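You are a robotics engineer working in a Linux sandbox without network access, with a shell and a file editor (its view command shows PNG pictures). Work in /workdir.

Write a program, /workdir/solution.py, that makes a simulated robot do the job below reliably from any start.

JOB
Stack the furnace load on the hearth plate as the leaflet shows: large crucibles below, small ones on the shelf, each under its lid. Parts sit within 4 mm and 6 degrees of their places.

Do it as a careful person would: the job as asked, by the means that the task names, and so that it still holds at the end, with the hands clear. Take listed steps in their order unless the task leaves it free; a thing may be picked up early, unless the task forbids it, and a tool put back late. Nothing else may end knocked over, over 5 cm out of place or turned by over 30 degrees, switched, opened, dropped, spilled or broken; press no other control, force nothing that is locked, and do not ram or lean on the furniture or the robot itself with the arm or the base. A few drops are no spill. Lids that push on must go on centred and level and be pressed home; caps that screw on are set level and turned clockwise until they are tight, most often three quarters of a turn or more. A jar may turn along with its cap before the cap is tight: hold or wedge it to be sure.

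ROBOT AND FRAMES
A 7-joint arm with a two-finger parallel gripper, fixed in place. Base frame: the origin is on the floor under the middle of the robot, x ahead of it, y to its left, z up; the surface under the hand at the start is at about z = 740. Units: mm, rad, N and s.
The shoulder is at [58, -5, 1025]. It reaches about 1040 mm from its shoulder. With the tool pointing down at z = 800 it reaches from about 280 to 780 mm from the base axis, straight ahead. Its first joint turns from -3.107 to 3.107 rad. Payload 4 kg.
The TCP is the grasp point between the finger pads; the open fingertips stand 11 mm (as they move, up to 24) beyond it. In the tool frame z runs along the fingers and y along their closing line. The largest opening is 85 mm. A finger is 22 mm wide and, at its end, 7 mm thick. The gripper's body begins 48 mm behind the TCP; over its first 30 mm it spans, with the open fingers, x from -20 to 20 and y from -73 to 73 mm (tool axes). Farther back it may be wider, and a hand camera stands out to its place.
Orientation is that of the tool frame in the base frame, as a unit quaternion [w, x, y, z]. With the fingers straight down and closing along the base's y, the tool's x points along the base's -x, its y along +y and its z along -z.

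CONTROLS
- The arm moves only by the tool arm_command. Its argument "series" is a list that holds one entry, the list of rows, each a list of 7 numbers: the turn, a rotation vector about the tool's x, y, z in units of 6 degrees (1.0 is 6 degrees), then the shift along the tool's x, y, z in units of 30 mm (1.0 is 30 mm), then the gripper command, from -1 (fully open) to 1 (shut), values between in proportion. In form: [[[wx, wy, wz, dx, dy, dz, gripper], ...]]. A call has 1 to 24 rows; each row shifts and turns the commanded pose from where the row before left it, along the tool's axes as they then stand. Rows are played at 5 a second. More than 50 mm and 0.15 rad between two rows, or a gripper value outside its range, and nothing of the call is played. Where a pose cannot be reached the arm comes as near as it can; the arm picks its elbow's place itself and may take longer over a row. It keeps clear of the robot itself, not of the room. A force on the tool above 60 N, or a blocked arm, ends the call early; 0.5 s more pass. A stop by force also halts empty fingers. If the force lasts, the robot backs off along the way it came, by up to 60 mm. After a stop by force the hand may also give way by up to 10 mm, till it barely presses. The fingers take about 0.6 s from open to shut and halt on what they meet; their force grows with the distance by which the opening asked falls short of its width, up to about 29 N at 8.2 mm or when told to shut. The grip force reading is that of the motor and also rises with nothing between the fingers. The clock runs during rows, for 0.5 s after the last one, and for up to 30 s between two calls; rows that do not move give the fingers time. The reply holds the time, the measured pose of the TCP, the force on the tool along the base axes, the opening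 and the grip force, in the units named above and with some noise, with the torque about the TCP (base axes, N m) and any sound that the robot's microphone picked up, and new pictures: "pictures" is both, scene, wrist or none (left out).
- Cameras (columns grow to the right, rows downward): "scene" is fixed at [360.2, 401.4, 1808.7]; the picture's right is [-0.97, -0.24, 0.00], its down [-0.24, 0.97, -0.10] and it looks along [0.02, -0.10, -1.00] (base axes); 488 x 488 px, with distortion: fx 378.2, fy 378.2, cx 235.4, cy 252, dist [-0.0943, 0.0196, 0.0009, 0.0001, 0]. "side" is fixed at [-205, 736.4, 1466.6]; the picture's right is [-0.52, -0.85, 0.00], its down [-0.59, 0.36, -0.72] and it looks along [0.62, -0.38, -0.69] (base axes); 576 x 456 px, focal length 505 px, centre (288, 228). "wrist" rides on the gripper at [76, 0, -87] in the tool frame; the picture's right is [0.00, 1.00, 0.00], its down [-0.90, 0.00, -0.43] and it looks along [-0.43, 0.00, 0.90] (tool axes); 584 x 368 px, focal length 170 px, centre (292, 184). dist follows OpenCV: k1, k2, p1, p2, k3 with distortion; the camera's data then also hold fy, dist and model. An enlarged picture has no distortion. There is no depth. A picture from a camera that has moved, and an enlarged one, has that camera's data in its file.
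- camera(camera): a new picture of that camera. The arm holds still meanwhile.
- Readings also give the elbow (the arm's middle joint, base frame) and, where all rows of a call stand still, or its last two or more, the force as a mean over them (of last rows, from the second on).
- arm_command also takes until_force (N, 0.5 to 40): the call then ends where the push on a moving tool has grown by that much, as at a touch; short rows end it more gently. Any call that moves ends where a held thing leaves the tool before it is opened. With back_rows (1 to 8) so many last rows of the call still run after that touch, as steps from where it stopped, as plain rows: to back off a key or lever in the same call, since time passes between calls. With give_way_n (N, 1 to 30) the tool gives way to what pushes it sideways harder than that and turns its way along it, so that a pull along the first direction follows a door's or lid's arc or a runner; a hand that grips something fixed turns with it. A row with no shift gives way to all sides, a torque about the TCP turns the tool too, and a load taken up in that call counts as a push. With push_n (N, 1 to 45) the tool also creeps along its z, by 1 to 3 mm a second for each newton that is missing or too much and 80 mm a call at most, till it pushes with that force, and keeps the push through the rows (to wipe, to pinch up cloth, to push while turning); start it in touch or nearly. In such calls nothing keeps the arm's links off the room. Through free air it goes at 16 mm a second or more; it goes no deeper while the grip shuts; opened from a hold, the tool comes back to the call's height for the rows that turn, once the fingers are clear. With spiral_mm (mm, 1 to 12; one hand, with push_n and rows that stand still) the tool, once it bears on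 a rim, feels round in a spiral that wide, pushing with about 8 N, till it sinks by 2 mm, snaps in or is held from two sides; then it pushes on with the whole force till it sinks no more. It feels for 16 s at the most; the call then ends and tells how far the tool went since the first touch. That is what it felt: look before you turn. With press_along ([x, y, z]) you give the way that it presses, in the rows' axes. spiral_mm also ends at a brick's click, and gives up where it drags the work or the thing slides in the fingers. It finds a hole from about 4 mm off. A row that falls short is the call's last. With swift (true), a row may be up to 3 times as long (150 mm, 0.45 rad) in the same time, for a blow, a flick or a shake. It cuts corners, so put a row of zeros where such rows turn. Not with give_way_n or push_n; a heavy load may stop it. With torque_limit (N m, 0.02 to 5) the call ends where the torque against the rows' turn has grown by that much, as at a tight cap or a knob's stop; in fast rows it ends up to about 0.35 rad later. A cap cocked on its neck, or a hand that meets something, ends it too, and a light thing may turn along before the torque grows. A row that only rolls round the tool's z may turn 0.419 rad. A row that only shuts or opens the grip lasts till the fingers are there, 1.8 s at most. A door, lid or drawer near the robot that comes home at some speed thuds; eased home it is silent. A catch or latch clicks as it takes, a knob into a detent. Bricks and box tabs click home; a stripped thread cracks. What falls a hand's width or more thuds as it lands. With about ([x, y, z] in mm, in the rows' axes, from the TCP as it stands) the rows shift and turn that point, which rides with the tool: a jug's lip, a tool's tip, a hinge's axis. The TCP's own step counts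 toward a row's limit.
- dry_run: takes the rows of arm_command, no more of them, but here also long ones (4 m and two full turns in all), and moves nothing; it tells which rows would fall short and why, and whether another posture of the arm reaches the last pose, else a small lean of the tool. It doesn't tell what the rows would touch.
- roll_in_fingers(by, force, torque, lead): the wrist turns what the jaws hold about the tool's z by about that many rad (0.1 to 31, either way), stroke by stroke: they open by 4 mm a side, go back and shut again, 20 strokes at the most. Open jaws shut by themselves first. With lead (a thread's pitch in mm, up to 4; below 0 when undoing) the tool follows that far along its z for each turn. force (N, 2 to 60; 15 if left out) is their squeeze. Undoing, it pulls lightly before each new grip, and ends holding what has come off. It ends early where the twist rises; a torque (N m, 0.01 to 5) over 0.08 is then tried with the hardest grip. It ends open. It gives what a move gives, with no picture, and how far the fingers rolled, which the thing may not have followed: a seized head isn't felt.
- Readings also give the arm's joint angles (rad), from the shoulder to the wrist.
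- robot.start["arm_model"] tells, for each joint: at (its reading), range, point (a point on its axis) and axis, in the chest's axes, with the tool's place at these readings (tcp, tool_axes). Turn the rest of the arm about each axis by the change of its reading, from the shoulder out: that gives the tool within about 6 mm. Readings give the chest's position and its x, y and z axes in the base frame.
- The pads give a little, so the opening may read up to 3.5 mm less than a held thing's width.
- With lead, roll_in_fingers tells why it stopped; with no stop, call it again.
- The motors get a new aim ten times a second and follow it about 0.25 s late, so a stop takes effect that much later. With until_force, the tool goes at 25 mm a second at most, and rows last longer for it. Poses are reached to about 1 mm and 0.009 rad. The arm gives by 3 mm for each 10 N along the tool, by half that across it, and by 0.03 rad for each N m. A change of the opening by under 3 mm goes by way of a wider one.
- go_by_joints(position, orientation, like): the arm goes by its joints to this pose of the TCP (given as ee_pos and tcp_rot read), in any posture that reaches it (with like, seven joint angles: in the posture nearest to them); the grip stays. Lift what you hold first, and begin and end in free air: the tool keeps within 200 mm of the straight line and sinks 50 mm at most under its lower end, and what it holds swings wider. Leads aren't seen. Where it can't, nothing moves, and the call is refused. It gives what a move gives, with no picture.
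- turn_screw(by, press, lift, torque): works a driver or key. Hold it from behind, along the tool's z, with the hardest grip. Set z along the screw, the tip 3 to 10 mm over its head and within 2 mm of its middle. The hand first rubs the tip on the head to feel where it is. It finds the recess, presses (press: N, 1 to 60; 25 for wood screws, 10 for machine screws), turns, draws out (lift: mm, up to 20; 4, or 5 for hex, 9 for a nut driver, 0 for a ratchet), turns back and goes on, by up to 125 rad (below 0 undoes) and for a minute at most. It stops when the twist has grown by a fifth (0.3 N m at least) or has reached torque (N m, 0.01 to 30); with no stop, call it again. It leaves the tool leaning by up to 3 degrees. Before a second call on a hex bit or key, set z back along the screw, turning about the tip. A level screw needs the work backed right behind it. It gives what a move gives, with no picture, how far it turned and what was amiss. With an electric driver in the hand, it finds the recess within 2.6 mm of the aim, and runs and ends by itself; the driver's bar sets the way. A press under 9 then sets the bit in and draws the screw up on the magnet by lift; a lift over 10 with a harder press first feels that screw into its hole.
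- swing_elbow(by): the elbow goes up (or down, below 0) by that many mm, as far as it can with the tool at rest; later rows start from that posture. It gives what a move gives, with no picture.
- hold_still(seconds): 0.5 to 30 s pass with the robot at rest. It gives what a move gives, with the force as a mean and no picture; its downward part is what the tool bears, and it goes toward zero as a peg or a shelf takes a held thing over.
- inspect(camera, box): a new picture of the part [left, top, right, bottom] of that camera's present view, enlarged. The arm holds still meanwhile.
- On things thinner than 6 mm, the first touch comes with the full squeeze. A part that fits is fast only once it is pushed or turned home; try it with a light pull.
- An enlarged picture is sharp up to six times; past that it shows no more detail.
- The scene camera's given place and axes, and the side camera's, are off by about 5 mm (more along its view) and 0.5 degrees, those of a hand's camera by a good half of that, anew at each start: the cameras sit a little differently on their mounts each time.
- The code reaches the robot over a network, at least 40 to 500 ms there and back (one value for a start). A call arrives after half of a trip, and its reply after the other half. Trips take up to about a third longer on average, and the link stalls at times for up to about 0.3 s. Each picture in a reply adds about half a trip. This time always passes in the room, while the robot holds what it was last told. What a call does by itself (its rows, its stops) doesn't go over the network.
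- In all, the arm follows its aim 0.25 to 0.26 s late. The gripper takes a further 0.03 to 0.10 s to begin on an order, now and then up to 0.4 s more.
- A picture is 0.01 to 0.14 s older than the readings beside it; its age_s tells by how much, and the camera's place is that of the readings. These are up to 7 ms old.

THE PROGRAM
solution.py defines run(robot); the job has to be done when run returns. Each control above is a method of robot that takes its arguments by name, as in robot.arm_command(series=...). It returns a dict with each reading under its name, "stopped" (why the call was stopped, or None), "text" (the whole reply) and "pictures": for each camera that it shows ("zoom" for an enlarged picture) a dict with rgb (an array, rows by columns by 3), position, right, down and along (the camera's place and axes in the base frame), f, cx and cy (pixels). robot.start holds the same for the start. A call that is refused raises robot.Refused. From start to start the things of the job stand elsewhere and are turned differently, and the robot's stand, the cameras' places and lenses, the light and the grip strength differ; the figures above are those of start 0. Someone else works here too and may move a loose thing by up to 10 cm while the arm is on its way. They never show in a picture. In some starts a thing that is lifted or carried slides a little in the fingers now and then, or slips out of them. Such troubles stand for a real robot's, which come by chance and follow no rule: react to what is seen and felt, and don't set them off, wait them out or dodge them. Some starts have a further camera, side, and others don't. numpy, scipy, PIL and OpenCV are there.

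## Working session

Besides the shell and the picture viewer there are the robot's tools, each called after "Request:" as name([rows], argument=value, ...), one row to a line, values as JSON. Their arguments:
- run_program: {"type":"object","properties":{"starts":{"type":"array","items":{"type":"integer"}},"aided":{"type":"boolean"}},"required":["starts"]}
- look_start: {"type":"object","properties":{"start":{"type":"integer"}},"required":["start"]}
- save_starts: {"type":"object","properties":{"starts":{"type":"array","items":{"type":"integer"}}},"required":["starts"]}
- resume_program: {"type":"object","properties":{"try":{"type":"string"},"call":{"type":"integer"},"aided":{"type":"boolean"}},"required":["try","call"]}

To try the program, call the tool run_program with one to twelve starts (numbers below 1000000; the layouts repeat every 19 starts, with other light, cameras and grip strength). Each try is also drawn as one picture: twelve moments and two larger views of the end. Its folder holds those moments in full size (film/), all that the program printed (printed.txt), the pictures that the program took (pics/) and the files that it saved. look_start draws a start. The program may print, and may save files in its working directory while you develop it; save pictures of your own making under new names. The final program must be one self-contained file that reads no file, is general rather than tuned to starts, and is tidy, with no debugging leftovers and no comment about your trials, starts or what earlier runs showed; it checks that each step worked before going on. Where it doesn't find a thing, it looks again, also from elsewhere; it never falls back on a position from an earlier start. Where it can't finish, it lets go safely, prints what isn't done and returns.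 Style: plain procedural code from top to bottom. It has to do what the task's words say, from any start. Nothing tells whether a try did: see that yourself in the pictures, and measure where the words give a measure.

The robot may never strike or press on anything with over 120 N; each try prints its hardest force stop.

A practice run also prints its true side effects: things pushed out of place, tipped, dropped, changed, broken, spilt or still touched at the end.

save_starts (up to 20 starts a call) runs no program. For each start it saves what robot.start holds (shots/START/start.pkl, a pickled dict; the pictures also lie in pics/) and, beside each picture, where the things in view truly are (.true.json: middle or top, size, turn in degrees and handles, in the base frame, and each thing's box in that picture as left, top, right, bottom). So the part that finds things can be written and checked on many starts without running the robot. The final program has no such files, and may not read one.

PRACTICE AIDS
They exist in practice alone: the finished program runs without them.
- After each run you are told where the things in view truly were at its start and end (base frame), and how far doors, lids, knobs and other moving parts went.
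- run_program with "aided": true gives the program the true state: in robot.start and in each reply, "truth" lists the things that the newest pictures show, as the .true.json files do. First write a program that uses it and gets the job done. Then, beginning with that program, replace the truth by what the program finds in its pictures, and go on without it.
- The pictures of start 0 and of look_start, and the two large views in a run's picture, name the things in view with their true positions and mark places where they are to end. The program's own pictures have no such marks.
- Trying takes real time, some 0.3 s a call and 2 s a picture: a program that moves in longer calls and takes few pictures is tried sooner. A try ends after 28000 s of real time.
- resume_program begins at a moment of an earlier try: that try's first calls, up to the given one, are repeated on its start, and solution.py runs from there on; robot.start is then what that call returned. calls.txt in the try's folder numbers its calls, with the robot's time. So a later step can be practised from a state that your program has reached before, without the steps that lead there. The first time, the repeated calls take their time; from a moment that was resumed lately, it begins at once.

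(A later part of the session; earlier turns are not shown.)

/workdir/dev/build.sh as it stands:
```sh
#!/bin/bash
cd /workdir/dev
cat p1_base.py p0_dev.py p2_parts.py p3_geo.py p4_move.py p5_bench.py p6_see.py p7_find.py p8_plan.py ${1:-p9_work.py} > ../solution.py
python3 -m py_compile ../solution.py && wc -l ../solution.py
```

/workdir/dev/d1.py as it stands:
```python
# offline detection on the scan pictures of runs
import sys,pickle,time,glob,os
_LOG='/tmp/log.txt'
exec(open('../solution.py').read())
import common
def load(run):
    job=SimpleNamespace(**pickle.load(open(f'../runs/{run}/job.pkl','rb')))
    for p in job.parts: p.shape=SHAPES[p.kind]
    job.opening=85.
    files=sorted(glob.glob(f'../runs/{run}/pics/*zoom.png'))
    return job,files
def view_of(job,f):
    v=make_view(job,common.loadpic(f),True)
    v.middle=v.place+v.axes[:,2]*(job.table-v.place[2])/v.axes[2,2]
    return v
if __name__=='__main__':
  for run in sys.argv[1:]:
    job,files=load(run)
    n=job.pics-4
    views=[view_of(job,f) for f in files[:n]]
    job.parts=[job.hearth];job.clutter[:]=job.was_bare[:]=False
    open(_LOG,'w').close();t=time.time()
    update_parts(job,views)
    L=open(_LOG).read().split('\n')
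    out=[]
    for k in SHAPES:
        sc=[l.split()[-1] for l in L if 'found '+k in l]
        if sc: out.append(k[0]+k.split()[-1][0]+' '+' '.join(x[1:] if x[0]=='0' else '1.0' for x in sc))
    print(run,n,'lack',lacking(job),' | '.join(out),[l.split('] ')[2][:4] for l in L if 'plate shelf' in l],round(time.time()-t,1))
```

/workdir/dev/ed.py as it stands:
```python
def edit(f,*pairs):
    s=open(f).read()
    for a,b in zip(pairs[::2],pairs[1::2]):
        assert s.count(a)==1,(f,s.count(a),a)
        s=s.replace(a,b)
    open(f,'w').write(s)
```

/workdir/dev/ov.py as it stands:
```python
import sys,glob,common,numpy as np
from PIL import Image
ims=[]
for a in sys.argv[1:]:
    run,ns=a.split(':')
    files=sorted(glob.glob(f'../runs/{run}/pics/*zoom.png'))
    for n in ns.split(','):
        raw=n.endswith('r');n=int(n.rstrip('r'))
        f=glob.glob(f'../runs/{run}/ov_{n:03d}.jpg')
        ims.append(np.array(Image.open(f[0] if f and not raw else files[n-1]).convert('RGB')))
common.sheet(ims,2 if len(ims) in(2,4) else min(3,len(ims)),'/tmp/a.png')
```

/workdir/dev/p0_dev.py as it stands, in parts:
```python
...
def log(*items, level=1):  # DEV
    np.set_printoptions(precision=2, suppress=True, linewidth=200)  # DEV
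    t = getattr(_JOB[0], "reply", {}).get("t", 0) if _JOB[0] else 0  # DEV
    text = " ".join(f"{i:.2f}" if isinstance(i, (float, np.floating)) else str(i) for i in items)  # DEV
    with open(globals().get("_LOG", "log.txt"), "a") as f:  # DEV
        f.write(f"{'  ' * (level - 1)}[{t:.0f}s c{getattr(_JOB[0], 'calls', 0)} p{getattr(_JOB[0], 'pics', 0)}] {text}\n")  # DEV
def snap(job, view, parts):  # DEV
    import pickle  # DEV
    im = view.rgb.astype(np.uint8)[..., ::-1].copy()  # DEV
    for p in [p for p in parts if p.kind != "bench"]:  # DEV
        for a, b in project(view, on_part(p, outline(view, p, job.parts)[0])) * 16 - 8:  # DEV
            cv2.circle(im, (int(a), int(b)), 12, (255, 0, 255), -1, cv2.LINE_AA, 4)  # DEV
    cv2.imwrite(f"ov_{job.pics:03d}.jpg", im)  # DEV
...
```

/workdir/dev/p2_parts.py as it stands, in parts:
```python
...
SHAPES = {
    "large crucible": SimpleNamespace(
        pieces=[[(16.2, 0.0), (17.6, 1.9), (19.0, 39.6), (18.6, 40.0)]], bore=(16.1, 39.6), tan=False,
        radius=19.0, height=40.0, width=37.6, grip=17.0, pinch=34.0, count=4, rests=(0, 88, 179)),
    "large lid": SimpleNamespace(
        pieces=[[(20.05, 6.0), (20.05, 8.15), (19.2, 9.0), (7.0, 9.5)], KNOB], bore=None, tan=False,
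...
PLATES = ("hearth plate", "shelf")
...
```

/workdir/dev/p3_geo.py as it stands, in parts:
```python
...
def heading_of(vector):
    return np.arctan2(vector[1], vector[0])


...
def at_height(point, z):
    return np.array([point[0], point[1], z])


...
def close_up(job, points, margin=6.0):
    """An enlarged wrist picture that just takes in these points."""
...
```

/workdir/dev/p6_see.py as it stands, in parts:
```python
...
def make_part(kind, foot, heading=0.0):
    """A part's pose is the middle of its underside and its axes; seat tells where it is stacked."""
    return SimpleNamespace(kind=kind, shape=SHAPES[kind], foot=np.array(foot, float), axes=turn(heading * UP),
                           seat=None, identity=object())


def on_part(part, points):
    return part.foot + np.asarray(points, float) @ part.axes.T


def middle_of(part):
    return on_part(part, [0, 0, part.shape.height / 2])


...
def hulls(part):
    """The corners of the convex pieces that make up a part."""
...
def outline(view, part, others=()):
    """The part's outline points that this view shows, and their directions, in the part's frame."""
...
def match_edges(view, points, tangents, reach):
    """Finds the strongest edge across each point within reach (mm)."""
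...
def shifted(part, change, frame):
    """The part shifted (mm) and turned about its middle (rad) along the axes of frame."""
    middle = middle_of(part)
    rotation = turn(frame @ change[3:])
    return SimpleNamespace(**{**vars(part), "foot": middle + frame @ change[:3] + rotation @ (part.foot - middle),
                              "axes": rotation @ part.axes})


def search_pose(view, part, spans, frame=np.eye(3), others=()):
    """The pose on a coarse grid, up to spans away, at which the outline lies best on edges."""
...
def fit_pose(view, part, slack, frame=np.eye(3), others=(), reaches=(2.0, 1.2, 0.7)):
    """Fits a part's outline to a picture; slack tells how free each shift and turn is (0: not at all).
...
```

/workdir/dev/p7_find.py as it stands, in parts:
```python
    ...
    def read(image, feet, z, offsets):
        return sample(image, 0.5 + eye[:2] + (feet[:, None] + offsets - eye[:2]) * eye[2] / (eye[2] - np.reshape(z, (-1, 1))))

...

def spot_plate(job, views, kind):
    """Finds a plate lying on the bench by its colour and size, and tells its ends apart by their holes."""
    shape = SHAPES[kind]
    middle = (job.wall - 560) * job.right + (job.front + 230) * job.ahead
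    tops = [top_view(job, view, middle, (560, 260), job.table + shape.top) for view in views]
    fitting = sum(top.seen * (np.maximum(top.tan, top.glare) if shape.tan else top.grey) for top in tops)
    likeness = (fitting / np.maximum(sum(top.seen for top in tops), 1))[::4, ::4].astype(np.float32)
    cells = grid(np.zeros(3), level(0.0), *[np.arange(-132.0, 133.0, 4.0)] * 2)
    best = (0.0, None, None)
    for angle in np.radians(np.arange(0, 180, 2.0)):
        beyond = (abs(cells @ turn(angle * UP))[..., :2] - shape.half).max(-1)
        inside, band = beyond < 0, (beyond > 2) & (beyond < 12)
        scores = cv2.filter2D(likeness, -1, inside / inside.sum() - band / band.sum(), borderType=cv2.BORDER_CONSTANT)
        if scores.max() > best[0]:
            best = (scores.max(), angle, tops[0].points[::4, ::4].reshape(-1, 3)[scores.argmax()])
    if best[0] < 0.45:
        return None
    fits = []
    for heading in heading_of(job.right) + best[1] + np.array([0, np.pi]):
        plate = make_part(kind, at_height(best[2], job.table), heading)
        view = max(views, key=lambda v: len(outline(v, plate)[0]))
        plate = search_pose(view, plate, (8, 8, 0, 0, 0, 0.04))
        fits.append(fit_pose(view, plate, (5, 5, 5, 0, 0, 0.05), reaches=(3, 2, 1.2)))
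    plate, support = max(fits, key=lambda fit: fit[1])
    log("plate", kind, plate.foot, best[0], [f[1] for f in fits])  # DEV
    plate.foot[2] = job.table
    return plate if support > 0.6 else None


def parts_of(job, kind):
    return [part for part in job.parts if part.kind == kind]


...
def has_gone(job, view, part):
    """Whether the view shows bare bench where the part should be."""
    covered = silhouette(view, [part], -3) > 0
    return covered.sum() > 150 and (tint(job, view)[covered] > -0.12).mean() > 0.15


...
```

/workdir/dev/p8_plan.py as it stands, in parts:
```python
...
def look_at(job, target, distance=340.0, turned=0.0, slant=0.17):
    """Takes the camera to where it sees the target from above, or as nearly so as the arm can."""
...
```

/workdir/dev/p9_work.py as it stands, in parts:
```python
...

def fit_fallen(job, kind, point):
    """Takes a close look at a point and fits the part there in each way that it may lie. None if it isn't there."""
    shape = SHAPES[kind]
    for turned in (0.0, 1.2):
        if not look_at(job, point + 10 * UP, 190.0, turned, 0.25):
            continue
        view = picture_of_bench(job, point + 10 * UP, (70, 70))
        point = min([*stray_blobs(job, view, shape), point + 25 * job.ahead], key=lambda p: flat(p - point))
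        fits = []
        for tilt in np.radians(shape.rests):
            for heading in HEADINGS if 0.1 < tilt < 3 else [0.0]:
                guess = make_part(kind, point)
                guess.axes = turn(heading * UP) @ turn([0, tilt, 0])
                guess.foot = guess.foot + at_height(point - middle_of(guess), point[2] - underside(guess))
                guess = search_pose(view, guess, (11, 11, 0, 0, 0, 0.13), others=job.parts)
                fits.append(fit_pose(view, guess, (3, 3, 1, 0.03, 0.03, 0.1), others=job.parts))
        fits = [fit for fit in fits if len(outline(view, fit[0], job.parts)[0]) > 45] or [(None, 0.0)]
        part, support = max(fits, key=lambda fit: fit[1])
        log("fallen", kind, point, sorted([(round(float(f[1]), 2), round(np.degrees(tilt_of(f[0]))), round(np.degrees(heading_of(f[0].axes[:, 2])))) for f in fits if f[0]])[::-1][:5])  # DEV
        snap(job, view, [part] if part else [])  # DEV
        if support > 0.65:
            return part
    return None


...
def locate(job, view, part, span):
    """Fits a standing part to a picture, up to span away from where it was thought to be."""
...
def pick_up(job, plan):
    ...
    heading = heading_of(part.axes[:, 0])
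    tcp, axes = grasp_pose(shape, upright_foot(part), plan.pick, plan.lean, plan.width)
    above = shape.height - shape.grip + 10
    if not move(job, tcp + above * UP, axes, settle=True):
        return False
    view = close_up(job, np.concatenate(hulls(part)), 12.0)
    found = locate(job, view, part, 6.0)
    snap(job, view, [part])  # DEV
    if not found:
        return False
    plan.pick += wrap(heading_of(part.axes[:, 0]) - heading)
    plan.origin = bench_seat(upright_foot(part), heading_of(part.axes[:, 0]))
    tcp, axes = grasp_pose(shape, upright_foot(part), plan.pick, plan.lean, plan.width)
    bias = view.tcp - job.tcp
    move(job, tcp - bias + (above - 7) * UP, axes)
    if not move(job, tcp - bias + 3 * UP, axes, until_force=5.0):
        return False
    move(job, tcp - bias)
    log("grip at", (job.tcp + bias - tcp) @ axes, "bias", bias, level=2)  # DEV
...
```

View /tmp/a.png

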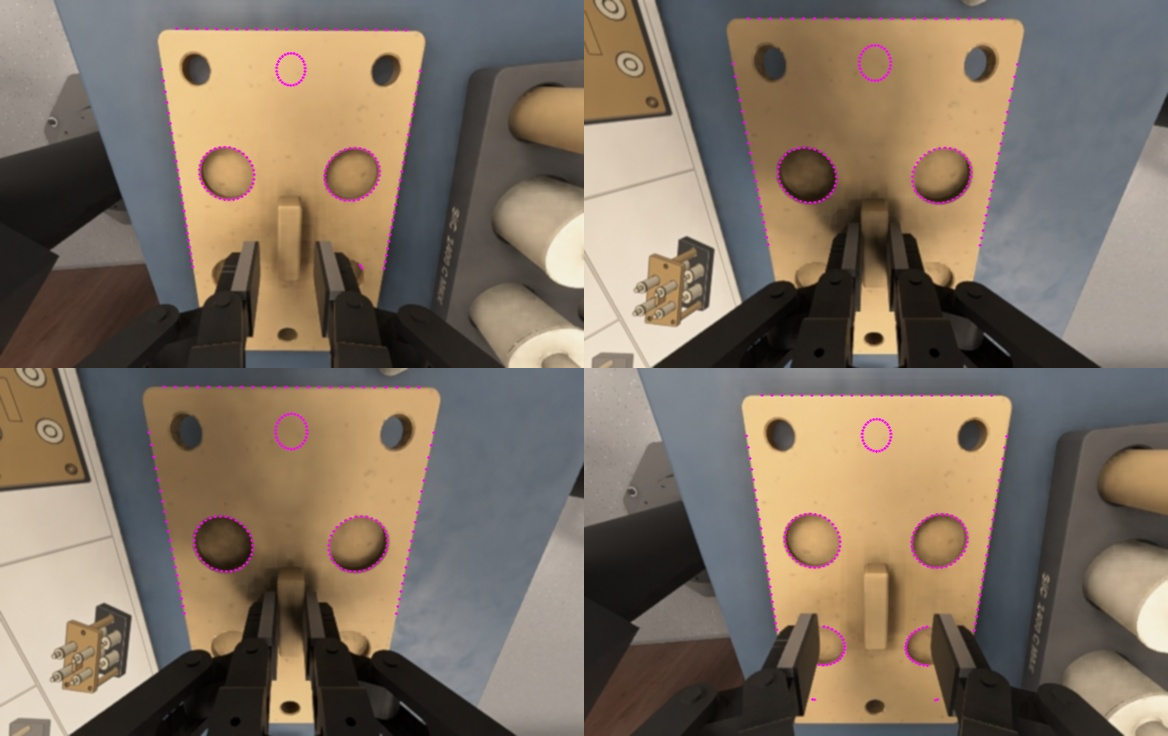

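```bash
cd /workdir; for s in 201 202 205; do echo == $s; grep -B8 -A6 -E "PICK FAILED" runs/014_start$s/log.txt | cut -c1-200; done; echo; grep -E "found|spot prop" runs/014_start205/log.txt | cut -c1-150 | head -70
```

```text
== 201
  [182s c142 p36] miss 1.80 [ 0.55 -0.41  8.58]
  [183s c143 p36] miss 1.50 [ 0.55 -0.21  7.48]
  [187s c145 p36] down [ 0.25 -0.21  0.08] [0.1 0.  0.1] True
[190s c149 p37] seated large lid [ 0.57  0.06 -0.2 ] tilt [0.32 0.11] 0.93
  [190s c149 p37] locate large lid [ 0.66  0.16 -0.  ] 0.93
[190s c149 p37] PLAN large lid [297.58 632.09 740.51] lean 0.00 merits [11.17  8.65] headings [75. 60.] large crucible
  [192s c150 p37] travel [297.58 632.09 864.56] via [] 12.00
  [196s c155 p39] locate large lid [ 4.5  -0.75  0.  ] 0.00
[196s c155 p39] PICK FAILED
  [196s c155 p39] travel [296.7  632.1  864.61] via [] 12.00
  [198s c158 p40] spot large lid [316.62 685.22 740.51] 1.00 0.98
[198s c158 p40] found large lid [316.88 685.31 740.51] 0.98
[198s c158 p40] PLAN large lid [316.88 685.31 740.51] lean 0.24 merits [12.02  8.64] headings [75. 60.] large crucible
  [200s c159 p40] travel [316.   682.02 866.49] via [] 12.00
  [202s c163 p42] locate large lid [ 0.12 -0.16 -0.03] 0.67
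== 202
  [243s c171 p43] miss 1.80 [1.02 0.79 8.86]
  [244s c172 p43] miss 1.50 [-0.28  0.59  7.86]
  [248s c174 p43] down [ 0.42  0.19 -1.64] [-0.1  0.4  1.7] False
[253s c178 p44] seated large lid [-0.93  1.56 -0.29] tilt [-0.06  0.05] 0.68
  [253s c178 p44] locate large lid [-0.78  1.69 -0.01] 0.77
[253s c178 p44] PLAN large lid [287.18 591.69 739.69] lean 0.00 merits [12.03  8.66] headings [75. 45.] large crucible
  [255s c179 p44] travel [287.18 591.69 863.8 ] via [] 12.00
  [261s c184 p46] locate large lid [ 3.   -5.25  0.  ] 0.00
[261s c184 p46] PICK FAILED
  [261s c184 p46] travel [287.6  592.6  863.93] via [] 12.00
  [263s c187 p47] spot large lid [380.38 560.72 739.69] 0.90 0.72
[263s c187 p47] found large lid [380.73 562.48 739.69] 0.65
[263s c187 p47] PLAN large lid [380.73 562.48 739.69] lean 0.00 merits [12.1   8.66] headings [60. 45.] large crucible
  [265s c188 p47] travel [380.73 562.48 863.8 ] via [] 12.00
  [269s c192 p49] locate large lid [-0.19  0.53 -0.04] 0.97
== 205
[53s c33 p13] found prop [342.08 597.85 739.91] 0.79
[53s c33 p13] found large crucible [105.55 491.48 739.91] 0.60
[53s c33 p13] found prop [581.54 254.88 739.91] 0.54
[53s c33 p13] PLAN large crucible [331.06 495.18 739.91] lean 0.00 merits [12.08 12.05] headings [60. 45.] hearth plate
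  [70s c34 p13] travel [331.06 495.18 860.74] via [] 12.00
  [71s c36 p14] spot prop [321.33 618.13 739.91] 0.65 0.18
  [71s c36 p14] spot prop [338.98 600.23 739.91] 0.61 0.87
  [73s c38 p15] locate large crucible [-2.04  5.82  0.  ] 0.05
[73s c38 p15] PICK FAILED
  [73s c38 p15] travel [333.3  495.2  860.75] via [] 12.00
[76s c40 p15] REPLY ['width: 52.5', 'joint angles: [-2.066, -0.768, -3.047, 1.325, -0.075, 1.054, 0.08]', 'out of reach, approached as far as the arm can: row 1', 'stops so far: 1']
  [76s c40 p15] elbow 92.44 -> 20.52 up 22.90 tcp [ 0.2  0.1 -0.2]
  [77s c42 p16] spot large crucible [307.46 559.2  739.91] 0.87 0.95
  [77s c42 p16] spot large crucible [269.33 531.83 739.91] 0.69 0.85
  [77s c42 p16] spot prop [318.95 618.7  739.91] 0.61 0.24

  [53s c33 p13] spot prop [344.57 601.03 740.  ] 0.83 1.00
  [53s c33 p13] spot prop [ 93.56 582.44 740.  ] 0.58 0.14
  [53s c33 p13] spot prop [351.95 389.8  740.  ] 0.49 0.31
  [53s c33 p13] spot prop [278.42 328.5  740.  ] 0.47 0.10
  [53s c33 p13] spot prop [367.63 219.91 740.  ] 0.44 0.36
  [53s c33 p13] spot prop [335.13 376.66 740.  ] 0.40 0.41
  [53s c33 p13] spot prop [585.94 256.5  740.  ] 0.66 0.85
  [53s c33 p13] spot prop [341.39 602.72 740.  ] 0.66 0.89
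  [53s c33 p13] spot prop [139.29 533.44 740.  ] 0.47 0.42
  [53s c33 p13] spot prop [349.49 390.98 740.  ] 0.46 0.25
  [53s c33 p13] spot prop [386.9  195.56 740.  ] 0.45 0.11
  [53s c33 p13] spot prop [461.05 256.72 740.  ] 0.45 0.06
  [53s c33 p13] spot prop [275.25 329.63 740.  ] 0.44 0.10
  [53s c33 p13] spot prop [363.3  374.99 740.  ] 0.35 0.29
  [53s c33 p13] spot prop [584.78 257.9  740.  ] 0.61 0.71
  [53s c33 p13] spot prop [614.12 263.67 740.  ] 0.48 0.13
  [53s c33 p13] spot prop [457.08 259.78 740.  ] 0.46 0.19
  [53s c33 p13] spot prop [382.95 198.3  740.  ] 0.43 0.35
  [53s c33 p13] spot prop [345.18 393.78 740.  ] 0.42 0.22
  [53s c33 p13] spot prop [270.94 332.36 740.  ] 0.40 0.11
  [53s c33 p13] spot prop [408.1  217.81 740.  ] 0.37 0.13
  [53s c33 p13] spot prop [432.02 237.16 740.  ] 0.36 0.32
  [53s c33 p13] spot prop [573.75 300.16 740.  ] 0.51 0.26
  [53s c33 p13] spot prop [452.93 262.55 740.  ] 0.49 0.52
  [53s c33 p13] spot prop [378.81 200.73 740.  ] 0.48 0.24
  [53s c33 p13] spot prop [577.1  278.58 740.  ] 0.45 0.21
  [53s c33 p13] spot prop [331.24 255.93 740.  ] 0.39 0.35
  [53s c33 p13] spot prop [714.39 281.7  740.  ] 0.53 0.34
  [53s c33 p13] spot prop [721.96 277.06 740.  ] 0.59 0.73
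  [53s c33 p13] spot prop [742.27 242.28 740.  ] 0.52 0.13
  [53s c33 p13] spot prop [292.65 615.33 740.  ] 0.53 0.20
  [53s c33 p13] spot prop [332.47 601.18 740.  ] 0.46 0.61
  [53s c33 p13] spot prop [585.24 254.58 740.  ] 0.43 0.94
  [53s c33 p13] spot prop [312.69 607.82 740.  ] 0.38 0.30
  [53s c33 p13] spot prop [340.55 594.16 740.  ] 0.57 0.57
  [53s c33 p13] spot prop [330.57 576.16 740.  ] 0.52 0.25
  [53s c33 p13] spot prop [346.33 595.66 740.  ] 0.56 0.70
  [53s c33 p13] spot prop [ 47.82 913.19 740.  ] 0.47 0.24
  [53s c33 p13] spot prop [131.26 722.27 740.  ] 0.42 0.53
  [53s c33 p13] spot prop [359.47 578.73 740.  ] 0.39 0.43
[53s c33 p13] found large crucible [333.14 497.17 740.  ] 1.00
[53s c33 p13] found small lid [513.28 176.47 740.  ] 1.00
[53s c33 p13] found small crucible [681.38 173.   740.  ] 1.00
[53s c33 p13] found small crucible [700.04 331.96 740.  ] 0.99
[53s c33 p13] found large crucible [271.7 533.8 740. ] 0.97
[53s c33 p13] found large lid [286.88 459.41 740.  ] 0.97
[53s c33 p13] found small crucible [617.07 338.   740.  ] 0.95
[53s c33 p13] found large crucible [240.93 394.88 740.  ] 0.93
[53s c33 p13] found large lid [195.38 461.5  740.  ] 0.91
[53s c33 p13] found large lid [468.32 576.36 740.  ] 0.88
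[53s c33 p13] found small lid [659.33 395.07 740.  ] 0.87
[53s c33 p13] found small lid [652.9   69.79 740.  ] 0.87
[53s c33 p13] found small crucible [450.02 192.19 740.  ] 0.85
[53s c33 p13] found large lid [383.09 546.85 740.  ] 0.85
[53s c33 p13] found prop [343.72 600.25 740.  ] 0.83
[53s c33 p13] found small lid [533.02 118.68 740.  ] 0.83
[53s c33 p13] found large crucible [107.12 492.31 740.  ] 0.59
[53s c33 p13] found prop [584.61 257.19 740.  ] 0.56
  [53s c33 p13] spot prop [342.48 598.5  739.91] 0.80 0.98
  [53s c33 p13] spot prop [ 94.89 577.75 739.91] 0.61 0.22
  [53s c33 p13] spot prop [349.51 387.54 739.91] 0.52 0.34
  [53s c33 p13] spot prop [275.46 327.27 739.91] 0.49 0.10
  [53s c33 p13] spot prop [363.55 218.68 739.91] 0.43 0.36
  [53s c33 p13] spot prop [332.44 374.16 739.91] 0.39 0.40
  [53s c33 p13] spot prop [364.3  370.88 739.91] 0.36 0.24
  [53s c33 p13] spot prop [291.73 341.71 739.91] 0.36 0.29
  [53s c33 p13] spot prop [582.84 254.07 739.91] 0.64 0.85
  [53s c33 p13] spot prop [340.72 600.93 739.91] 0.59 0.89
  [53s c33 p13] spot prop [137.89 532.02 739.91] 0.48 0.40
  [53s c33 p13] spot prop [273.48 328.08 739.91] 0.46 0.11
```

```bash
cd /workdir/dev; python3 ov.py 014_start205:59,66,60,67,58,65; sed -n '/\[33[0-9]s/,/\[470s/p' ../runs/014_start205/log.txt | grep -v "  spot\|travel\|miss" | cut -c1-200 | head -70
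```

```text
  [332s c258 p57] spot prop [581.99 251.79 739.91] 0.53 0.99
  [332s c258 p57] spot prop [183.67 584.53 739.91] 0.52 0.33
  [332s c258 p57] spot prop [300.97 645.02 739.91] 0.49 0.55
  [332s c258 p57] spot prop [331.12 609.43 739.91] 0.48 0.52
  [332s c258 p57] spot prop [344.85 386.82 739.91] 0.47 0.34
  [332s c258 p57] spot prop [594.2  232.56 739.91] 0.39 0.48
  [332s c258 p57] spot prop [315.62 627.99 739.91] 0.38 0.41
[337s c260 p57] REPLY ['width: 85.0', 'joint angles: [-1.447, -0.656, -2.761, 1.674, -0.12, 0.635, -0.543]', 'out of reach, approached as far as the arm can: row 1', 'stops so far: 1']
  [337s c260 p57] elbow 107.43 -> 64.99 up 12.00 tcp [0.7 0.2 0. ]
[337s c261 p58] fallen prop [213.34 599.84 739.91] [(0.38, 92, 43), (0.37, 89, 53), (0.36, 92, -132), (0.34, 89, 38), (0.32, 89, -140)]
[341s c263 p59] fallen prop [200.72 578.44 739.91] [(0.84, 1, -76), (0.38, 88, -22), (0.33, 90, -142), (0.3, 89, -127), (0.3, 89, -127)]
[341s c263 p59] PLAN prop [206.39 581.96 739.36] lean 0.00 merits [12.09 11.66] headings [75. 90.] hearth plate
[350s c267 p59] REPLY ['width: 36.1', 'joint angles: [-1.765, -0.848, -2.95, 1.161, -0.159, 1.145, 0.126]', 'out of reach, approached as far as the arm can: row 1', 'stops so far: 1']
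  [350s c267 p59] elbow 115.39 -> 34.99 up 32.30 tcp [0.4 0.1 0.1]
[350s c268 p60] gone prop [206.39 581.96 739.36]
  [350s c268 p60] spot prop [342.68 596.21 739.91] 0.67 0.94
  [354s c272 p61] spot prop [343.85 597.78 739.91] 0.65 0.80
  [354s c272 p61] spot prop [ 94.03 581.79 739.91] 0.60 0.35
  [354s c272 p61] spot prop [352.03 384.09 739.91] 0.49 0.54
  [354s c272 p61] spot prop [389.26 601.19 739.91] 0.44 0.36
  [354s c272 p61] spot prop [275.33 326.74 739.91] 0.41 0.36
[357s c274 p62] fallen prop [112.17 783.53 739.91] [(0.42, 89, 118), (0.41, 91, 93), (0.41, 87, -80), (0.39, 90, 113), (0.38, 91, 85)]
[364s c277 p63] fallen prop [129.85 801.21 739.91] [(0.45, 91, 156), (0.41, 92, 175), (0.39, 92, 116), (0.38, 89, -8), (0.36, 90, 138)]
[370s c279 p63] REPLY ['width: 85.3', 'joint angles: [-1.735, -0.606, -2.684, 1.429, -0.459, 1.094, 1.152]', 'out of reach, approached as far as the arm can: row 1', 'stops so far: 1']
  [370s c279 p63] elbow 90.38 -> 70.91 up 4.90 tcp [0.8 0.7 0.1]
  [370s c280 p64] spot prop [343.98 598.15 739.91] 0.62 0.82
  [370s c280 p64] spot prop [153.99 528.17 739.91] 0.52 0.17
  [370s c280 p64] spot prop [100.6  581.9  739.91] 0.48 0.35
  [370s c280 p64] spot prop [197.62 573.71 739.91] 0.47 0.24
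  [370s c280 p64] spot prop [387.92 604.71 739.91] 0.46 0.12
[375s c282 p64] REPLY ['width: 85.3', 'joint angles: [-1.012, -0.691, -2.257, 1.855, -0.606, 0.663, -0.182]', 'out of reach, approached as far as the arm can: row 1', 'stops so far: 1']
  [375s c282 p64] elbow 195.37 -> 150.82 up 36.30 tcp [ 0.1 -0.6  0.5]
[375s c283 p65] fallen prop [168.16 546.4  739.91] [(0.46, 91, -140), (0.32, 92, -157), (0.32, 92, -176), (0.31, 94, 48), (0.3, 89, -136)]
[378s c284 p65] REPLY ['width: 85.3', 'joint angles: [-1.012, -0.693, -2.255, 1.855, -0.606, 0.663, -0.182]', 'out of reach, approached as far as the arm can: row 1', 'stops so far: 1']
  [378s c284 p65] elbow 150.90 -> 148.26 up -0.80 tcp [-0.1 -0.1 -0.2]
[384s c286 p65] REPLY ['width: 85.3', 'joint angles: [-1.843, -0.585, -2.897, 1.803, -0.557, 0.675, 1.302]', 'out of reach, approached as far as the arm can: row 1', 'stops so far: 1']
  [384s c286 p65] elbow 153.83 -> 42.49 up 40.40 tcp [-0.1 -0.1  0.2]
[384s c287 p66] fallen prop [151.02 528.8  739.91] [(1.0, 0, -170), (0.33, 90, -23), (0.31, 95, 146), (0.26, 91, 126), (0.23, 91, 50)]
[384s c287 p66] PLAN prop [158.42 529.4  739.28] lean 0.00 merits [12.05 11.66] headings [75. 90.] hearth plate
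[392s c291 p66] REPLY ['width: 36.7', 'joint angles: [-1.644, -0.721, -2.866, 1.433, -0.215, 1.019, 0.136]', 'out of reach, approached as far as the arm can: row 1', 'stops so far: 1']
  [392s c291 p66] elbow 122.99 -> 47.06 up 28.60 tcp [ 0.2 -0.5 -0.4]
[392s c292 p67] gone prop [158.42 529.4  739.28]
[399s c296 p67] REPLY ['width: 85.0', 'joint angles: [-0.939, -0.695, -1.946, 1.663, -0.66, 1.077, -0.086]', 'out of reach, approached as far as the arm can: row 1', 'stops so far: 1']
  [399s c296 p67] elbow 178.60 -> 178.07 up -2.70 tcp [ 0.5  0.1 -0.1]
  [399s c297 p68] spot prop [276.14 328.07 739.91] 0.46 0.35
  [399s c297 p68] spot prop [352.81 385.95 739.91] 0.46 0.35
[400s c298 p68] REPLY ['width: 85.0', 'joint angles: [-0.939, -0.695, -1.946, 1.663, -0.66, 1.077, -0.086]', 'out of reach, approached as far as the arm can: row 1', 'stops so far: 1']
  [400s c298 p68] elbow 178.33 -> 178.33 up 0.00 tcp [0.  0.  0.1]
[405s c300 p68] REPLY ['width: 85.0', 'joint angles: [-1.299, -0.628, -2.093, 1.649, -0.768, 1.173, 1.388]', 'out of reach, approached as far as the arm can: row 1', 'stops so far: 1']
  [405s c300 p68] elbow 165.89 -> 152.14 up 5.80 tcp [-0.1 -0.1 -0.1]
  [405s c301 p69] spot prop [344.31 598.88 739.91] 0.63 0.90
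  [405s c301 p69] spot prop [147.18 525.29 739.91] 0.63 0.33
  [405s c301 p69] spot prop [403.   622.27 739.91] 0.44 0.47
  [405s c301 p69] spot prop [364.2  606.46 739.91] 0.38 0.47
[406s c302 p69] REPLY ['width: 85.0', 'joint angles: [-1.299, -0.628, -2.093, 1.649, -0.768, 1.173, 1.388]', 'out of reach, approached as far as the arm can: row 1', 'stops so far: 1']
  [406s c302 p69] elbow 152.02 -> 152.02 up 0.00 tcp [ 0.1  0.  -0.1]
[415s c304 p69] REPLY ['width: 85.0', 'joint angles: [-1.539, -0.714, -3.023, 1.176, 0.093, 1.314, -1.944]', 'out of reach, approached as far as the arm can: row 1', 'stops so far: 1']
  [415s c304 p69] elbow 192.97 -> 21.80 up 137.60 tcp [ 0.4 -0.3 -0.2]
  [415s c305 p70] spot prop [343.94 598.28 739.91] 0.63 0.93
  [415s c305 p70] spot prop [152.73 533.57 739.91] 0.46 0.20
[418s c307 p71] fallen prop [169.96 546.61 739.91] [(0.42, 91, -135), (0.36, 92, -143), (0.3, 94, 48), (0.29, 93, 51), (0.29, 91, 167)]
[423s c309 p72] fallen prop [187.64 564.28 739.91] [(0.35, 89, -19), (0.33, 86, 44), (0.29, 90, 24), (0.29, 90, -127), (0.28, 88, 35)]
[433s c313 p73] REPLY ['width: 85.0', 'joint angles: [-1.693, -0.553, -3.009, 1.335, 0.026, 1.103, -0.567]', 'out of reach, approached as far as the arm can: row 1', 'stops so far: 1']
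  [433s c313 p73] elbow 133.96 -> 25.04 up 36.10 tcp [-0.2 -0.1 -0.5]
[446s c324 p78] REPLY ['width: 85.0', 'joint angles: [-2.257, -0.586, -2.709, 1.314, -0.309, 1.124, 0.36]', 'out of reach, approached as far as the arm can: row 1', 'stops so far: 1']
  [446s c324 p78] elbow 91.57 -> 64.07 up 8.00 tcp [ 0.   0.1 -0.1]
  [452s c331 p82] spot prop [149.61 625.09 739.91] 0.62 0.17
  [452s c331 p82] spot prop [343.94 597.42 739.91] 0.66 0.72
  [452s c331 p82] spot prop [377.65 598.28 739.91] 0.49 0.09
  [452s c331 p82] spot prop [ 99.41 582.18 739.91] 0.48 0.36
```

View /tmp/a.png

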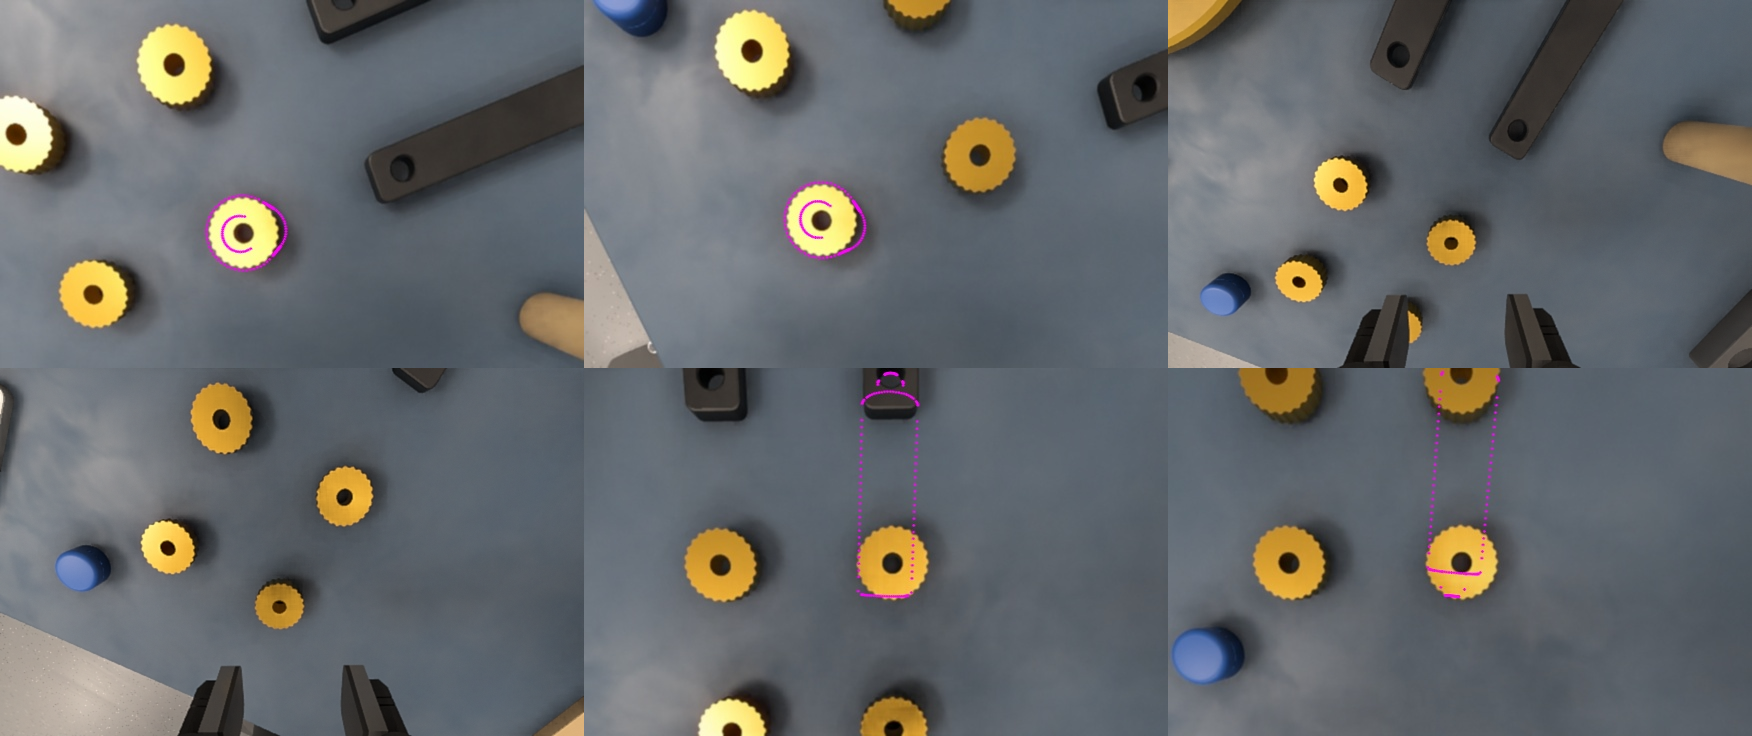

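```bash
cd /workdir/dev; python3 - <<'E'
from ed import edit
edit('p7_find.py',
'''def spot_plate(job, views, kind):
    """Finds a plate lying on the bench by its colour and size, and tells its ends apart by their holes."""''',
'''def end_for_end(plate):
    return shifted(plate, np.array([0, 0, 0, 0, 0, np.pi]), np.eye(3))


def is_reversed(view, plate):
    """Whether the picture shows a plate's holes at the other ends than its pose has them."""
    counts = []
    for posed in (plate, end_for_end(plate)):
        local, tangents = outline(view, posed)
        counts.append(match_edges(view, on_part(posed, local), tangents @ posed.axes.T, 1.0).sharp.sum())
    log("ends", plate.kind, counts)  # DEV
    return counts[1] > counts[0]


def spot_plate(job, views, kind):
    """Finds a plate lying on the bench by its colour and size."""''',
'''    fits = []
    for heading in heading_of(job.right) + best[1] + np.array([0, np.pi]):
        plate = make_part(kind, at_height(best[2], job.table), heading)
        view = max(views, key=lambda v: len(outline(v, plate)[0]))
        plate = search_pose(view, plate, (8, 8, 0, 0, 0, 0.04))
        fits.append(fit_pose(view, plate, (5, 5, 5, 0, 0, 0.05), reaches=(3, 2, 1.2)))
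    plate, support = max(fits, key=lambda fit: fit[1])
    log("plate", kind, plate.foot, best[0], [f[1] for f in fits])  # DEV
    plate.foot[2] = job.table
    return plate if support > 0.6 else None
''','''    plate = make_part(kind, at_height(best[2], job.table), heading_of(job.right) + best[1])
    view = max(views, key=lambda v: len(outline(v, plate)[0]))
    plate = search_pose(view, plate, (8, 8, 0, 0, 0, 0.04))
    slack = (5, 5, 5, 0, 0, 0.05)
    plate, support = fit_pose(view, plate, slack, reaches=(3, 2, 1.2))
    if support > 0.4 and is_reversed(view, plate):
        plate, support = fit_pose(view, end_for_end(plate), slack, reaches=(3, 2, 1.2))
    log("plate", kind, plate.foot, best[0], support, np.degrees(heading_of(plate.axes[:, 0])))  # DEV
    plate.foot[2] = job.table
    return plate if support > 0.6 else None
''')
edit('p9_work.py',
'''    if not found:
        return False
    plan.pick +=''','''    if not found or (part.kind in PLATES and is_reversed(view, part)):
        return False
    plan.pick +=''',
'''        if support > 0.65:
            return part
    return None
''','''        if support > 0.65 and look_at(job, middle_of(part), 220.0, turned, -0.15):
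            view = close_up(job, np.concatenate(hulls(part)), 25.0)
            support = fit_pose(view, part, (3, 3, 1, 0.03, 0.03, 0.1), others=job.parts)[1]
            log("second look", support, has_gone(job, view, part))  # DEV
            snap(job, view, [part])  # DEV
            if has_gone(job, view, part):
                continue
        if support > 0.5 + 0.15 * (not confirmed):
            return part
    return None
''')
E
grep -n "confirmed" p9_work.py
```

```text
66:        if support > 0.5 + 0.15 * (not confirmed):
```

```bash
cd /workdir/dev; python3 - <<'E'
from ed import edit
edit('p9_work.py',
'''        if support > 0.65 and look_at(job, middle_of(part), 220.0, turned, -0.15):
            view = close_up(job, np.concatenate(hulls(part)), 25.0)
            support = fit_pose(view, part, (3, 3, 1, 0.03, 0.03, 0.1), others=job.parts)[1]
            log("second look", support, has_gone(job, view, part))  # DEV
            snap(job, view, [part])  # DEV
            if has_gone(job, view, part):
                continue
        if support > 0.5 + 0.15 * (not confirmed):
            return part
    return None
''','''        if support > 0.65:
            return part if shows_from_aside(job, part, turned) else None
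    return None
''',
'''def fit_fallen(job, kind, point):''','''def shows_from_aside(job, part, turned):
    """Whether a slanting look bears out a find; from straight above, a flat thing may pass for a tall one."""
    if not look_at(job, middle_of(part), 220.0, turned, 0.57):
        return True
    view = close_up(job, np.concatenate(hulls(part)), 25.0)
    log("second look", has_gone(job, view, part))  # DEV
    snap(job, view, [part])  # DEV
    return not has_gone(job, view, part)


def fit_fallen(job, kind, point):''')
E
./build.sh
cat > d4.py <<'E'
import sys,re
src=open('d1.py').read().split("if __name__")[0]
exec(src)
for run in sys.argv[1:]:
    try: job,files=load(run)
    except Exception as e: print(run,'--');continue
    n=job.pics-4
    views=[view_of(job,f) for f in files[:n]]
    open(_LOG,'w').close()
    a=spot_plate(job,views,'hearth plate');b=spot_plate(job,views,'shelf')
    L=open(_LOG).read().split('\n')
    print(run,[re.findall(r'int64\((\d+)\)',l) for l in L if 'ends' in l],[l.split()[-2:] for l in L if '] plate' in l])
E
python3 d4.py $(cd ../runs; ls -d 007* 009* 01[234]*)
```

```text
1595 ../solution.py
007_start0 [['318', '228'], ['265', '354']] [['1.00', '-45.37'], ['1.00', '-48.26']]
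007_start1 [['295', '213'], ['354', '266']] [['0.99', '-43.77'], ['1.00', '-42.83']]
007_start2 [['354', '264'], ['354', '266']] [['0.99', '-40.07'], ['1.00', '-37.84']]
007_start3 [['318', '228'], ['354', '266']] [['1.00', '-45.20'], ['1.00', '-44.99']]
007_start4 [['203', '277'], ['265', '354']] [['1.00', '-47.35'], ['1.00', '-52.93']]
007_start6 [['250', '340'], ['354', '266']] [['1.00', '-47.48'], ['1.00', '-40.25']]
009_start10 [['227', '309'], ['354', '266']] [['0.99', '-47.28'], ['1.00', '-40.72']]
009_start3 [['315', '227'], ['354', '266']] [['1.00', '-45.23'], ['1.00', '-45.00']]
009_start5 [['215', '290'], ['354', '264']] [['1.00', '-48.79'], ['0.99', '-38.46']]
009_start6 [['250', '340'], ['354', '266']] [['1.00', '-47.42'], ['1.00', '-40.21']]
009_start7 [['244', '334'], ['265', '354']] [['1.00', '-65.09'], ['1.00', '-53.00']]
009_start8 [['282', '199'], ['264', '354']] [['1.00', '-39.22'], ['1.00', '-45.99']]
012_start102 [['255', '345'], ['264', '354']] [['1.00', '-65.05'], ['1.00', '-53.05']]
012_start109 [['270', '196'], ['266', '354']] [['1.00', '-45.06'], ['1.00', '-48.74']]
012_start116 [['338', '248'], ['354', '266']] [['1.00', '-40.10'], ['1.00', '-37.88']]
012_start124 [['227', '310'], ['354', '266']] [['0.99', '-47.26'], ['1.00', '-40.73']]
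013_start112 [['273', '195'], ['354', '266']] [['1.00', '-85.44'], ['1.00', '-84.64']]
013_start121 [['255', '345'], ['266', '354']] [['0.99', '-65.07'], ['1.00', '-53.01']]
013_start122 [['309', '219'], ['354', '264']] [['1.00', '-39.27'], ['1.00', '-46.05']]
013_start136 [['339', '249'], ['354', '264']] [['0.99', '-45.20'], ['1.00', '-44.95']]
014_start201 [['294', '214'], ['354', '266']] [['0.96', '-45.02'], ['1.00', '-37.52']]
014_start202 [['273', '199'], ['354', '266']] [['1.00', '-46.09'], ['1.00', '-39.47']]
014_start203 [['314', '226'], ['264', '354']] [['1.00', '-44.98'], ['1.00', '-50.37']]
014_start205 [['288', '203'], ['265', '354']] [['1.00', '-41.24'], ['1.00', '-50.51']]
014_start206 [['297', '215'], ['354', '266']] [['0.99', '-45.01'], ['1.00', '-44.98']]
014_start207 [['270', '198'], ['354', '266']] [['1.00', '-85.52'], ['1.00', '-84.69']]
014_start208 [['289', '207'], ['354', '266']] [['1.00', '-41.96'], ['1.00', '-37.99']]
```

```bash
cd /workdir/dev; cat > d5.py <<'E'
import sys,re
src=open('d1.py').read().split("if __name__")[0]
exec(src)
for run in sys.argv[1:]:
    job,files=load(run)
    L=open(f'../runs/{run}/log.txt').read().split('\n')
    i=next((i for i,l in enumerate(L) if 'PLAN shelf' in l),None)
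    if i is None: continue
    l=next((l for l in L[i:] if 'locate shelf' in l),None)
    if l is None: continue
    n=int(re.search(r' p(\d+)\]',l).group(1))
    st=[];f=open(f'../runs/{run}/states.pkl','rb')
    try:
        while 1: st.append(pickle.load(f))
    except EOFError: pass
    s=next(x for x in st if x['pics']==n)
    job.parts=s['parts'];job.opening=s['opening'];job.mount=s['mount']
    v=view_of(job,files[n-1])
    sh=parts_of(job,'shelf')[0]; sh.shape=SHAPES['shelf']
    for p in job.parts:p.shape=SHAPES[p.kind]
    locate(job,v,sh,6.0)
    open(_LOG,'w').close()
    r=is_reversed(v,sh)
    print(run,r,re.findall(r'int64\((\d+)\)',open(_LOG).read()),end=' | ')
E
python3 d5.py $(cd ../runs; ls -d 007* 009* 01[234]*)
```

```text
007_start0 False ['257', '167'] | 007_start1 False ['181', '151'] | 007_start2 False ['224', '147'] | 007_start3 False ['12', '11'] | 007_start4 False ['251', '161'] | 007_start6 False ['256', '166'] | 009_start10 False ['232', '153'] | 009_start5 False ['243', '153'] | 009_start6 False ['255', '165'] | 
numpy/_core/fromnumeric.py:3860: RuntimeWarning: Mean of empty slice.
  return _methods._mean(a, axis=axis, dtype=dtype,
numpy/_core/_methods.py:144: RuntimeWarning: invalid value encountered in scalar divide
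  ret = ret.dtype.type(ret / rcount)
Traceback (most recent call last):
  File "/workdir/dev/d5.py", line 23, in <module>
    r=is_reversed(v,sh)
  File "<string>", line 738, in is_reversed
  File "<string>", line 527, in match_edges
  File "<string>", line 185, in sample
cv2.error: OpenCV(4.12.0) /io/opencv/modules/imgproc/src/imgwarp.cpp:1703: error: (-215:Assertion failed) !_map1.empty() in function 'remap'
```

```bash
cd /workdir/dev; for r in 007_start3 009_start7; do grep -A3 "PLAN shelf" ../runs/$r/log.txt | head -5 | cut -c1-200; ls ../runs/$r/pics | grep -c zoom.png; tail -1 ../runs/$r/log.txt | cut -c1-100; ls ../runs/$r/pics | tail -2; done
```

```text
[375s c274 p67] PLAN shelf [298.22 378.08 740.22] lean 0.00 merits [11.16 11.11] headings [135.01 134.84]
  [377s c275 p67] travel [298.22 378.08 864.43] via [] 12.00
  [381s c280 p69] locate shelf [-7.48 -5.69 -0.01] 0.05
  [381s c280 p69] travel [296.7  378.4  864.53] via [] 12.00
--
113
  [664s c494 p113] travel [405.1 422.2 958.1] via [] 12.00
538_zoom.json
538_zoom.png
[1090s c785 p291] PLAN shelf [425.29 266.71 739.56] lean 0.00 merits [10.99 11.17] headings [127.   114.95] hearth plate
  [1092s c786 p291] travel [425.29 266.71 863.73] via [] 12.00
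  [1096s c791 p293] locate shelf [-0.18  0.06 -0.41] 0.97
  [1100s c794 p293] grip at [ 0.06  0.14 -0.55] bias [-0.22  0.61  0.09]
339
  [1393s c1020 p339] travel [595.2 375.  966.4] via [] 12.00
998_zoom.json
998_zoom.png
```

```bash
cd /workdir/dev; grep -E "PLAN|gone|found|fallen|LOST|NO WAY" ../runs/009_start7/log.txt | sed -n '20,75p' | cut -c1-130; sed -i 's/files=sorted(glob.glob(f\x27..\/runs\/{run}\/pics\/\*zoom.png\x27))/files=sorted(glob.glob(f\x27..\/runs\/{run}\/pics\/*zoom.png\x27),key=lambda f:int(f.split("\/")[-1].split("_")[0]))/' d1.py ov.py; grep -n "files=" d1.py ov.py
```

```text
[44s c28 p14] found small lid [558.19 129.63 739.56] 0.91
[44s c28 p14] found large crucible [231.02 458.96 739.56] 0.88
[44s c28 p14] found large crucible [332.61 519.94 739.56] 0.86
[44s c28 p14] found small lid [761.22 284.88 739.56] 0.83
[44s c28 p14] found large lid [493.74 547.93 739.56] 0.78
[44s c28 p14] found small lid [684.04 246.15 739.56] 0.78
[44s c28 p14] found small crucible [473.51  96.95 739.56] 0.77
[44s c28 p14] found small crucible [587.97  64.15 739.56] 0.76
[44s c28 p14] found large crucible [319.25 378.53 739.56] 0.76
[44s c28 p14] found large crucible [363.66 581.01 739.56] 0.69
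[44s c28 p14] found prop [417.81 507.62 739.56] 0.60
[44s c28 p14] found prop [723.94 326.06 739.56] 0.56
[44s c28 p14] found prop [457.8  601.73 739.56] 0.55
[44s c28 p14] PLAN large crucible [319.25 378.53 739.56] lean 0.00 merits [12.05 11.35] headings [60. 45.] hearth plate
[62s c31 p15] found large lid [359.32 450.74 739.56] 0.73
[62s c31 p15] PLAN large crucible [319.25 378.53 739.56] lean 0.00 merits [12.05 11.35] headings [60. 45.] hearth plate
[95s c58 p20] PLAN large crucible [332.61 519.94 739.56] lean 0.00 merits [12.07 11.67] headings [60. 60.] hearth plate
[130s c83 p25] PLAN large crucible [363.66 581.01 739.56] lean 0.00 merits [11.95 12.07] headings [60. 45.] hearth plate
[164s c108 p30] PLAN large crucible [231.02 458.96 739.56] lean 0.00 merits [12.03 11.81] headings [75. 60.] hearth plate
[240s c163 p48] PLAN large lid [359.32 450.74 739.56] lean 0.00 merits [12.06  8.6 ] headings [60. 30.] large crucible
[315s c216 p66] found large lid [132.38 469.52 739.56] 0.59
[315s c216 p66] PLAN large lid [132.38 469.52 739.56] lean 0.00 merits [12.03  8.54] headings [75. 30.] large crucible
[389s c270 p84] PLAN large lid [493.74 547.93 739.56] lean 0.12 merits [11.44  8.62] headings [75. 45.] large crucible
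[957s c685 p271] found large lid [221.33 379.95 739.56] 0.31
[957s c685 p271] PLAN large lid [221.33 379.95 739.56] lean 0.00 merits [12.01  8.64] headings [60. 45.] large crucible
[991s c710 p276] PLAN prop [417.81 507.62 739.56] lean 0.12 merits [12.04 11.11] headings [60. 75.] hearth plate
[1025s c735 p281] PLAN prop [457.8  601.73 739.56] lean 0.24 merits [12.06 12.08] headings [60. 30.] hearth plate
[1058s c761 p286] PLAN prop [723.94 326.06 739.56] lean 0.24 merits [11.48 11.57] headings [30. 90.] hearth plate
[1090s c785 p291] PLAN shelf [425.29 266.71 739.56] lean 0.00 merits [10.99 11.17] headings [127.   114.95] hearth plate
[1121s c811 p296] PLAN small crucible [570.   188.91 739.56] lean 0.00 merits [12.03 10.89] headings [15. 45.] shelf
[1156s c836 p301] PLAN small crucible [642.86 170.87 739.56] lean 0.00 merits [12.08 11.3 ] headings [15. 30.] shelf
[1173s c850 p304] found small crucible [721.2  192.98 739.56] 1.00
[1173s c850 p304] PLAN small crucible [721.2  192.98 739.56] lean 0.12 merits [12.08 11.86] headings [15. 30.] shelf
[1203s c874 p309] PLAN small crucible [473.51  96.95 739.56] lean 0.00 merits [12.09 11.78] headings [15. 30.] shelf
[1236s c899 p314] PLAN small crucible [587.97  64.15 739.56] lean 0.00 merits [12.01 11.85] headings [ 0. 30.] shelf
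[1268s c923 p319] PLAN small lid [684.04 246.15 739.56] lean 0.12 merits [12.02  8.69] headings [15. 45.] small crucible
[1299s c947 p324] PLAN small lid [761.22 284.88 739.56] lean 0.24 merits [11.08  8.63] headings [15. 45.] small crucible
[1332s c973 p329] PLAN small lid [558.19 129.63 739.56] lean 0.00 merits [12.1  8.6] headings [15. 30.] small crucible
[1361s c996 p334] PLAN small lid [754.64 138.71 739.56] lean 0.12 merits [11.53  8.68] headings [15. 30.] small crucible
d1.py:10:    files=sorted(glob.glob(f'../runs/{run}/pics/*zoom.png'),key=lambda f:int(f.split("/")[-1].split("_")[0]))
d1.py:18:    job,files=load(run)
ov.py:6:    files=sorted(glob.glob(f'../runs/{run}/pics/*zoom.png'),key=lambda f:int(f.split("/")[-1].split("_")[0]))
```

```bash
cd /workdir/dev; python3 - <<'E'
from ed import edit
edit('p7_find.py','''        counts.append(match_edges(view, on_part(posed, local), tangents @ posed.axes.T, 1.0).sharp.sum())
''','''        counts.append(len(local) and match_edges(view, on_part(posed, local), tangents @ posed.axes.T, 1.0).sharp.sum())
''')
E
./build.sh; python3 d5.py $(cd ../runs; ls -d 009_start7 01[234]*) 2>&1 | tail -5; echo; python3 d1.py $(cd ../runs; ls -d 009_start[78] 014*)
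```

```text
1595 ../solution.py
009_start7 False ['236', '157'] | 012_start102 True ['173', '203'] | 012_start109 False ['181', '151'] | 012_start116 False ['250', '160'] | 012_start124 False ['225', '152'] | 013_start112 False ['274', '210'] | 013_start121 False ['238', '157'] | 013_start122 False ['190', '160'] | 014_start201 False ['228', '151'] | 014_start202 False ['184', '154'] | 014_start203 True ['146', '211'] | 014_start205 False ['247', '157'] | 014_start206 False ['189', '159'] | 014_start207 False ['181', '152'] | 014_start208 False ['179', '149'] | 
009_start7 10 lack [] lc .99 .91 .84 .76 | ll .93 .93 .89 .87 | pp .57 .55 .53 | sc .97 .95 .87 .86 | sl .98 .95 .93 .78 ['0.94'] 6.6
009_start8 10 lack [] lc .98 .95 .88 .82 | ll .98 .96 .93 .92 | pp .57 .55 .51 | sc .99 .98 .89 .81 | sl .96 .95 .86 .85 ['0.94'] 5.8
014_start201 8 lack ['prop'] lc 1.0 .97 .93 .85 | ll .93 .92 .88 .88 | pp .54 .50 | sc 1.0 1.0 1.0 .96 | sl .92 .88 .87 .85 ['0.92'] 5.0
014_start202 10 lack [] lc .98 .96 .94 .84 | ll .93 .90 .90 .88 | pp .60 .49 .44 | sc 1.0 .99 .89 .87 | sl .94 .89 .86 .80 ['0.94'] 6.0
014_start203 8 lack ['prop'] lc .99 .95 .91 .73 | ll .93 .90 .89 .83 | pp .56 .49 | sc 1.0 .99 .95 .83 | sl .95 .87 .86 .85 ['0.94'] 5.1
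014_start205 9 lack ['prop'] lc 1.0 .97 .91 .58 | ll .96 .93 .88 .85 | pp .83 .54 | sc 1.0 .98 .96 .85 | sl .99 .89 .86 .83 ['0.95'] 5.6
014_start206 10 lack [] lc .99 .99 .93 .88 | ll .93 .92 .92 .91 | pp .62 .60 .47 | sc 1.0 .99 .84 .79 | sl 1.0 .94 .89 .89 ['0.94'] 5.7
014_start207 8 lack ['prop'] lc 1.0 .99 .95 .85 | ll .97 .93 .88 .75 | pp .55 .51 | sc 1.0 .93 .89 .82 | sl .99 .92 .89 .85 ['0.93'] 4.7
014_start208 10 lack [] lc .98 .97 .89 .83 | ll 1.0 .99 .94 .79 | pp .69 .52 .49 | sc .99 .98 .97 .87 | sl .93 .91 .89 .85 ['0.95'] 6.0
```

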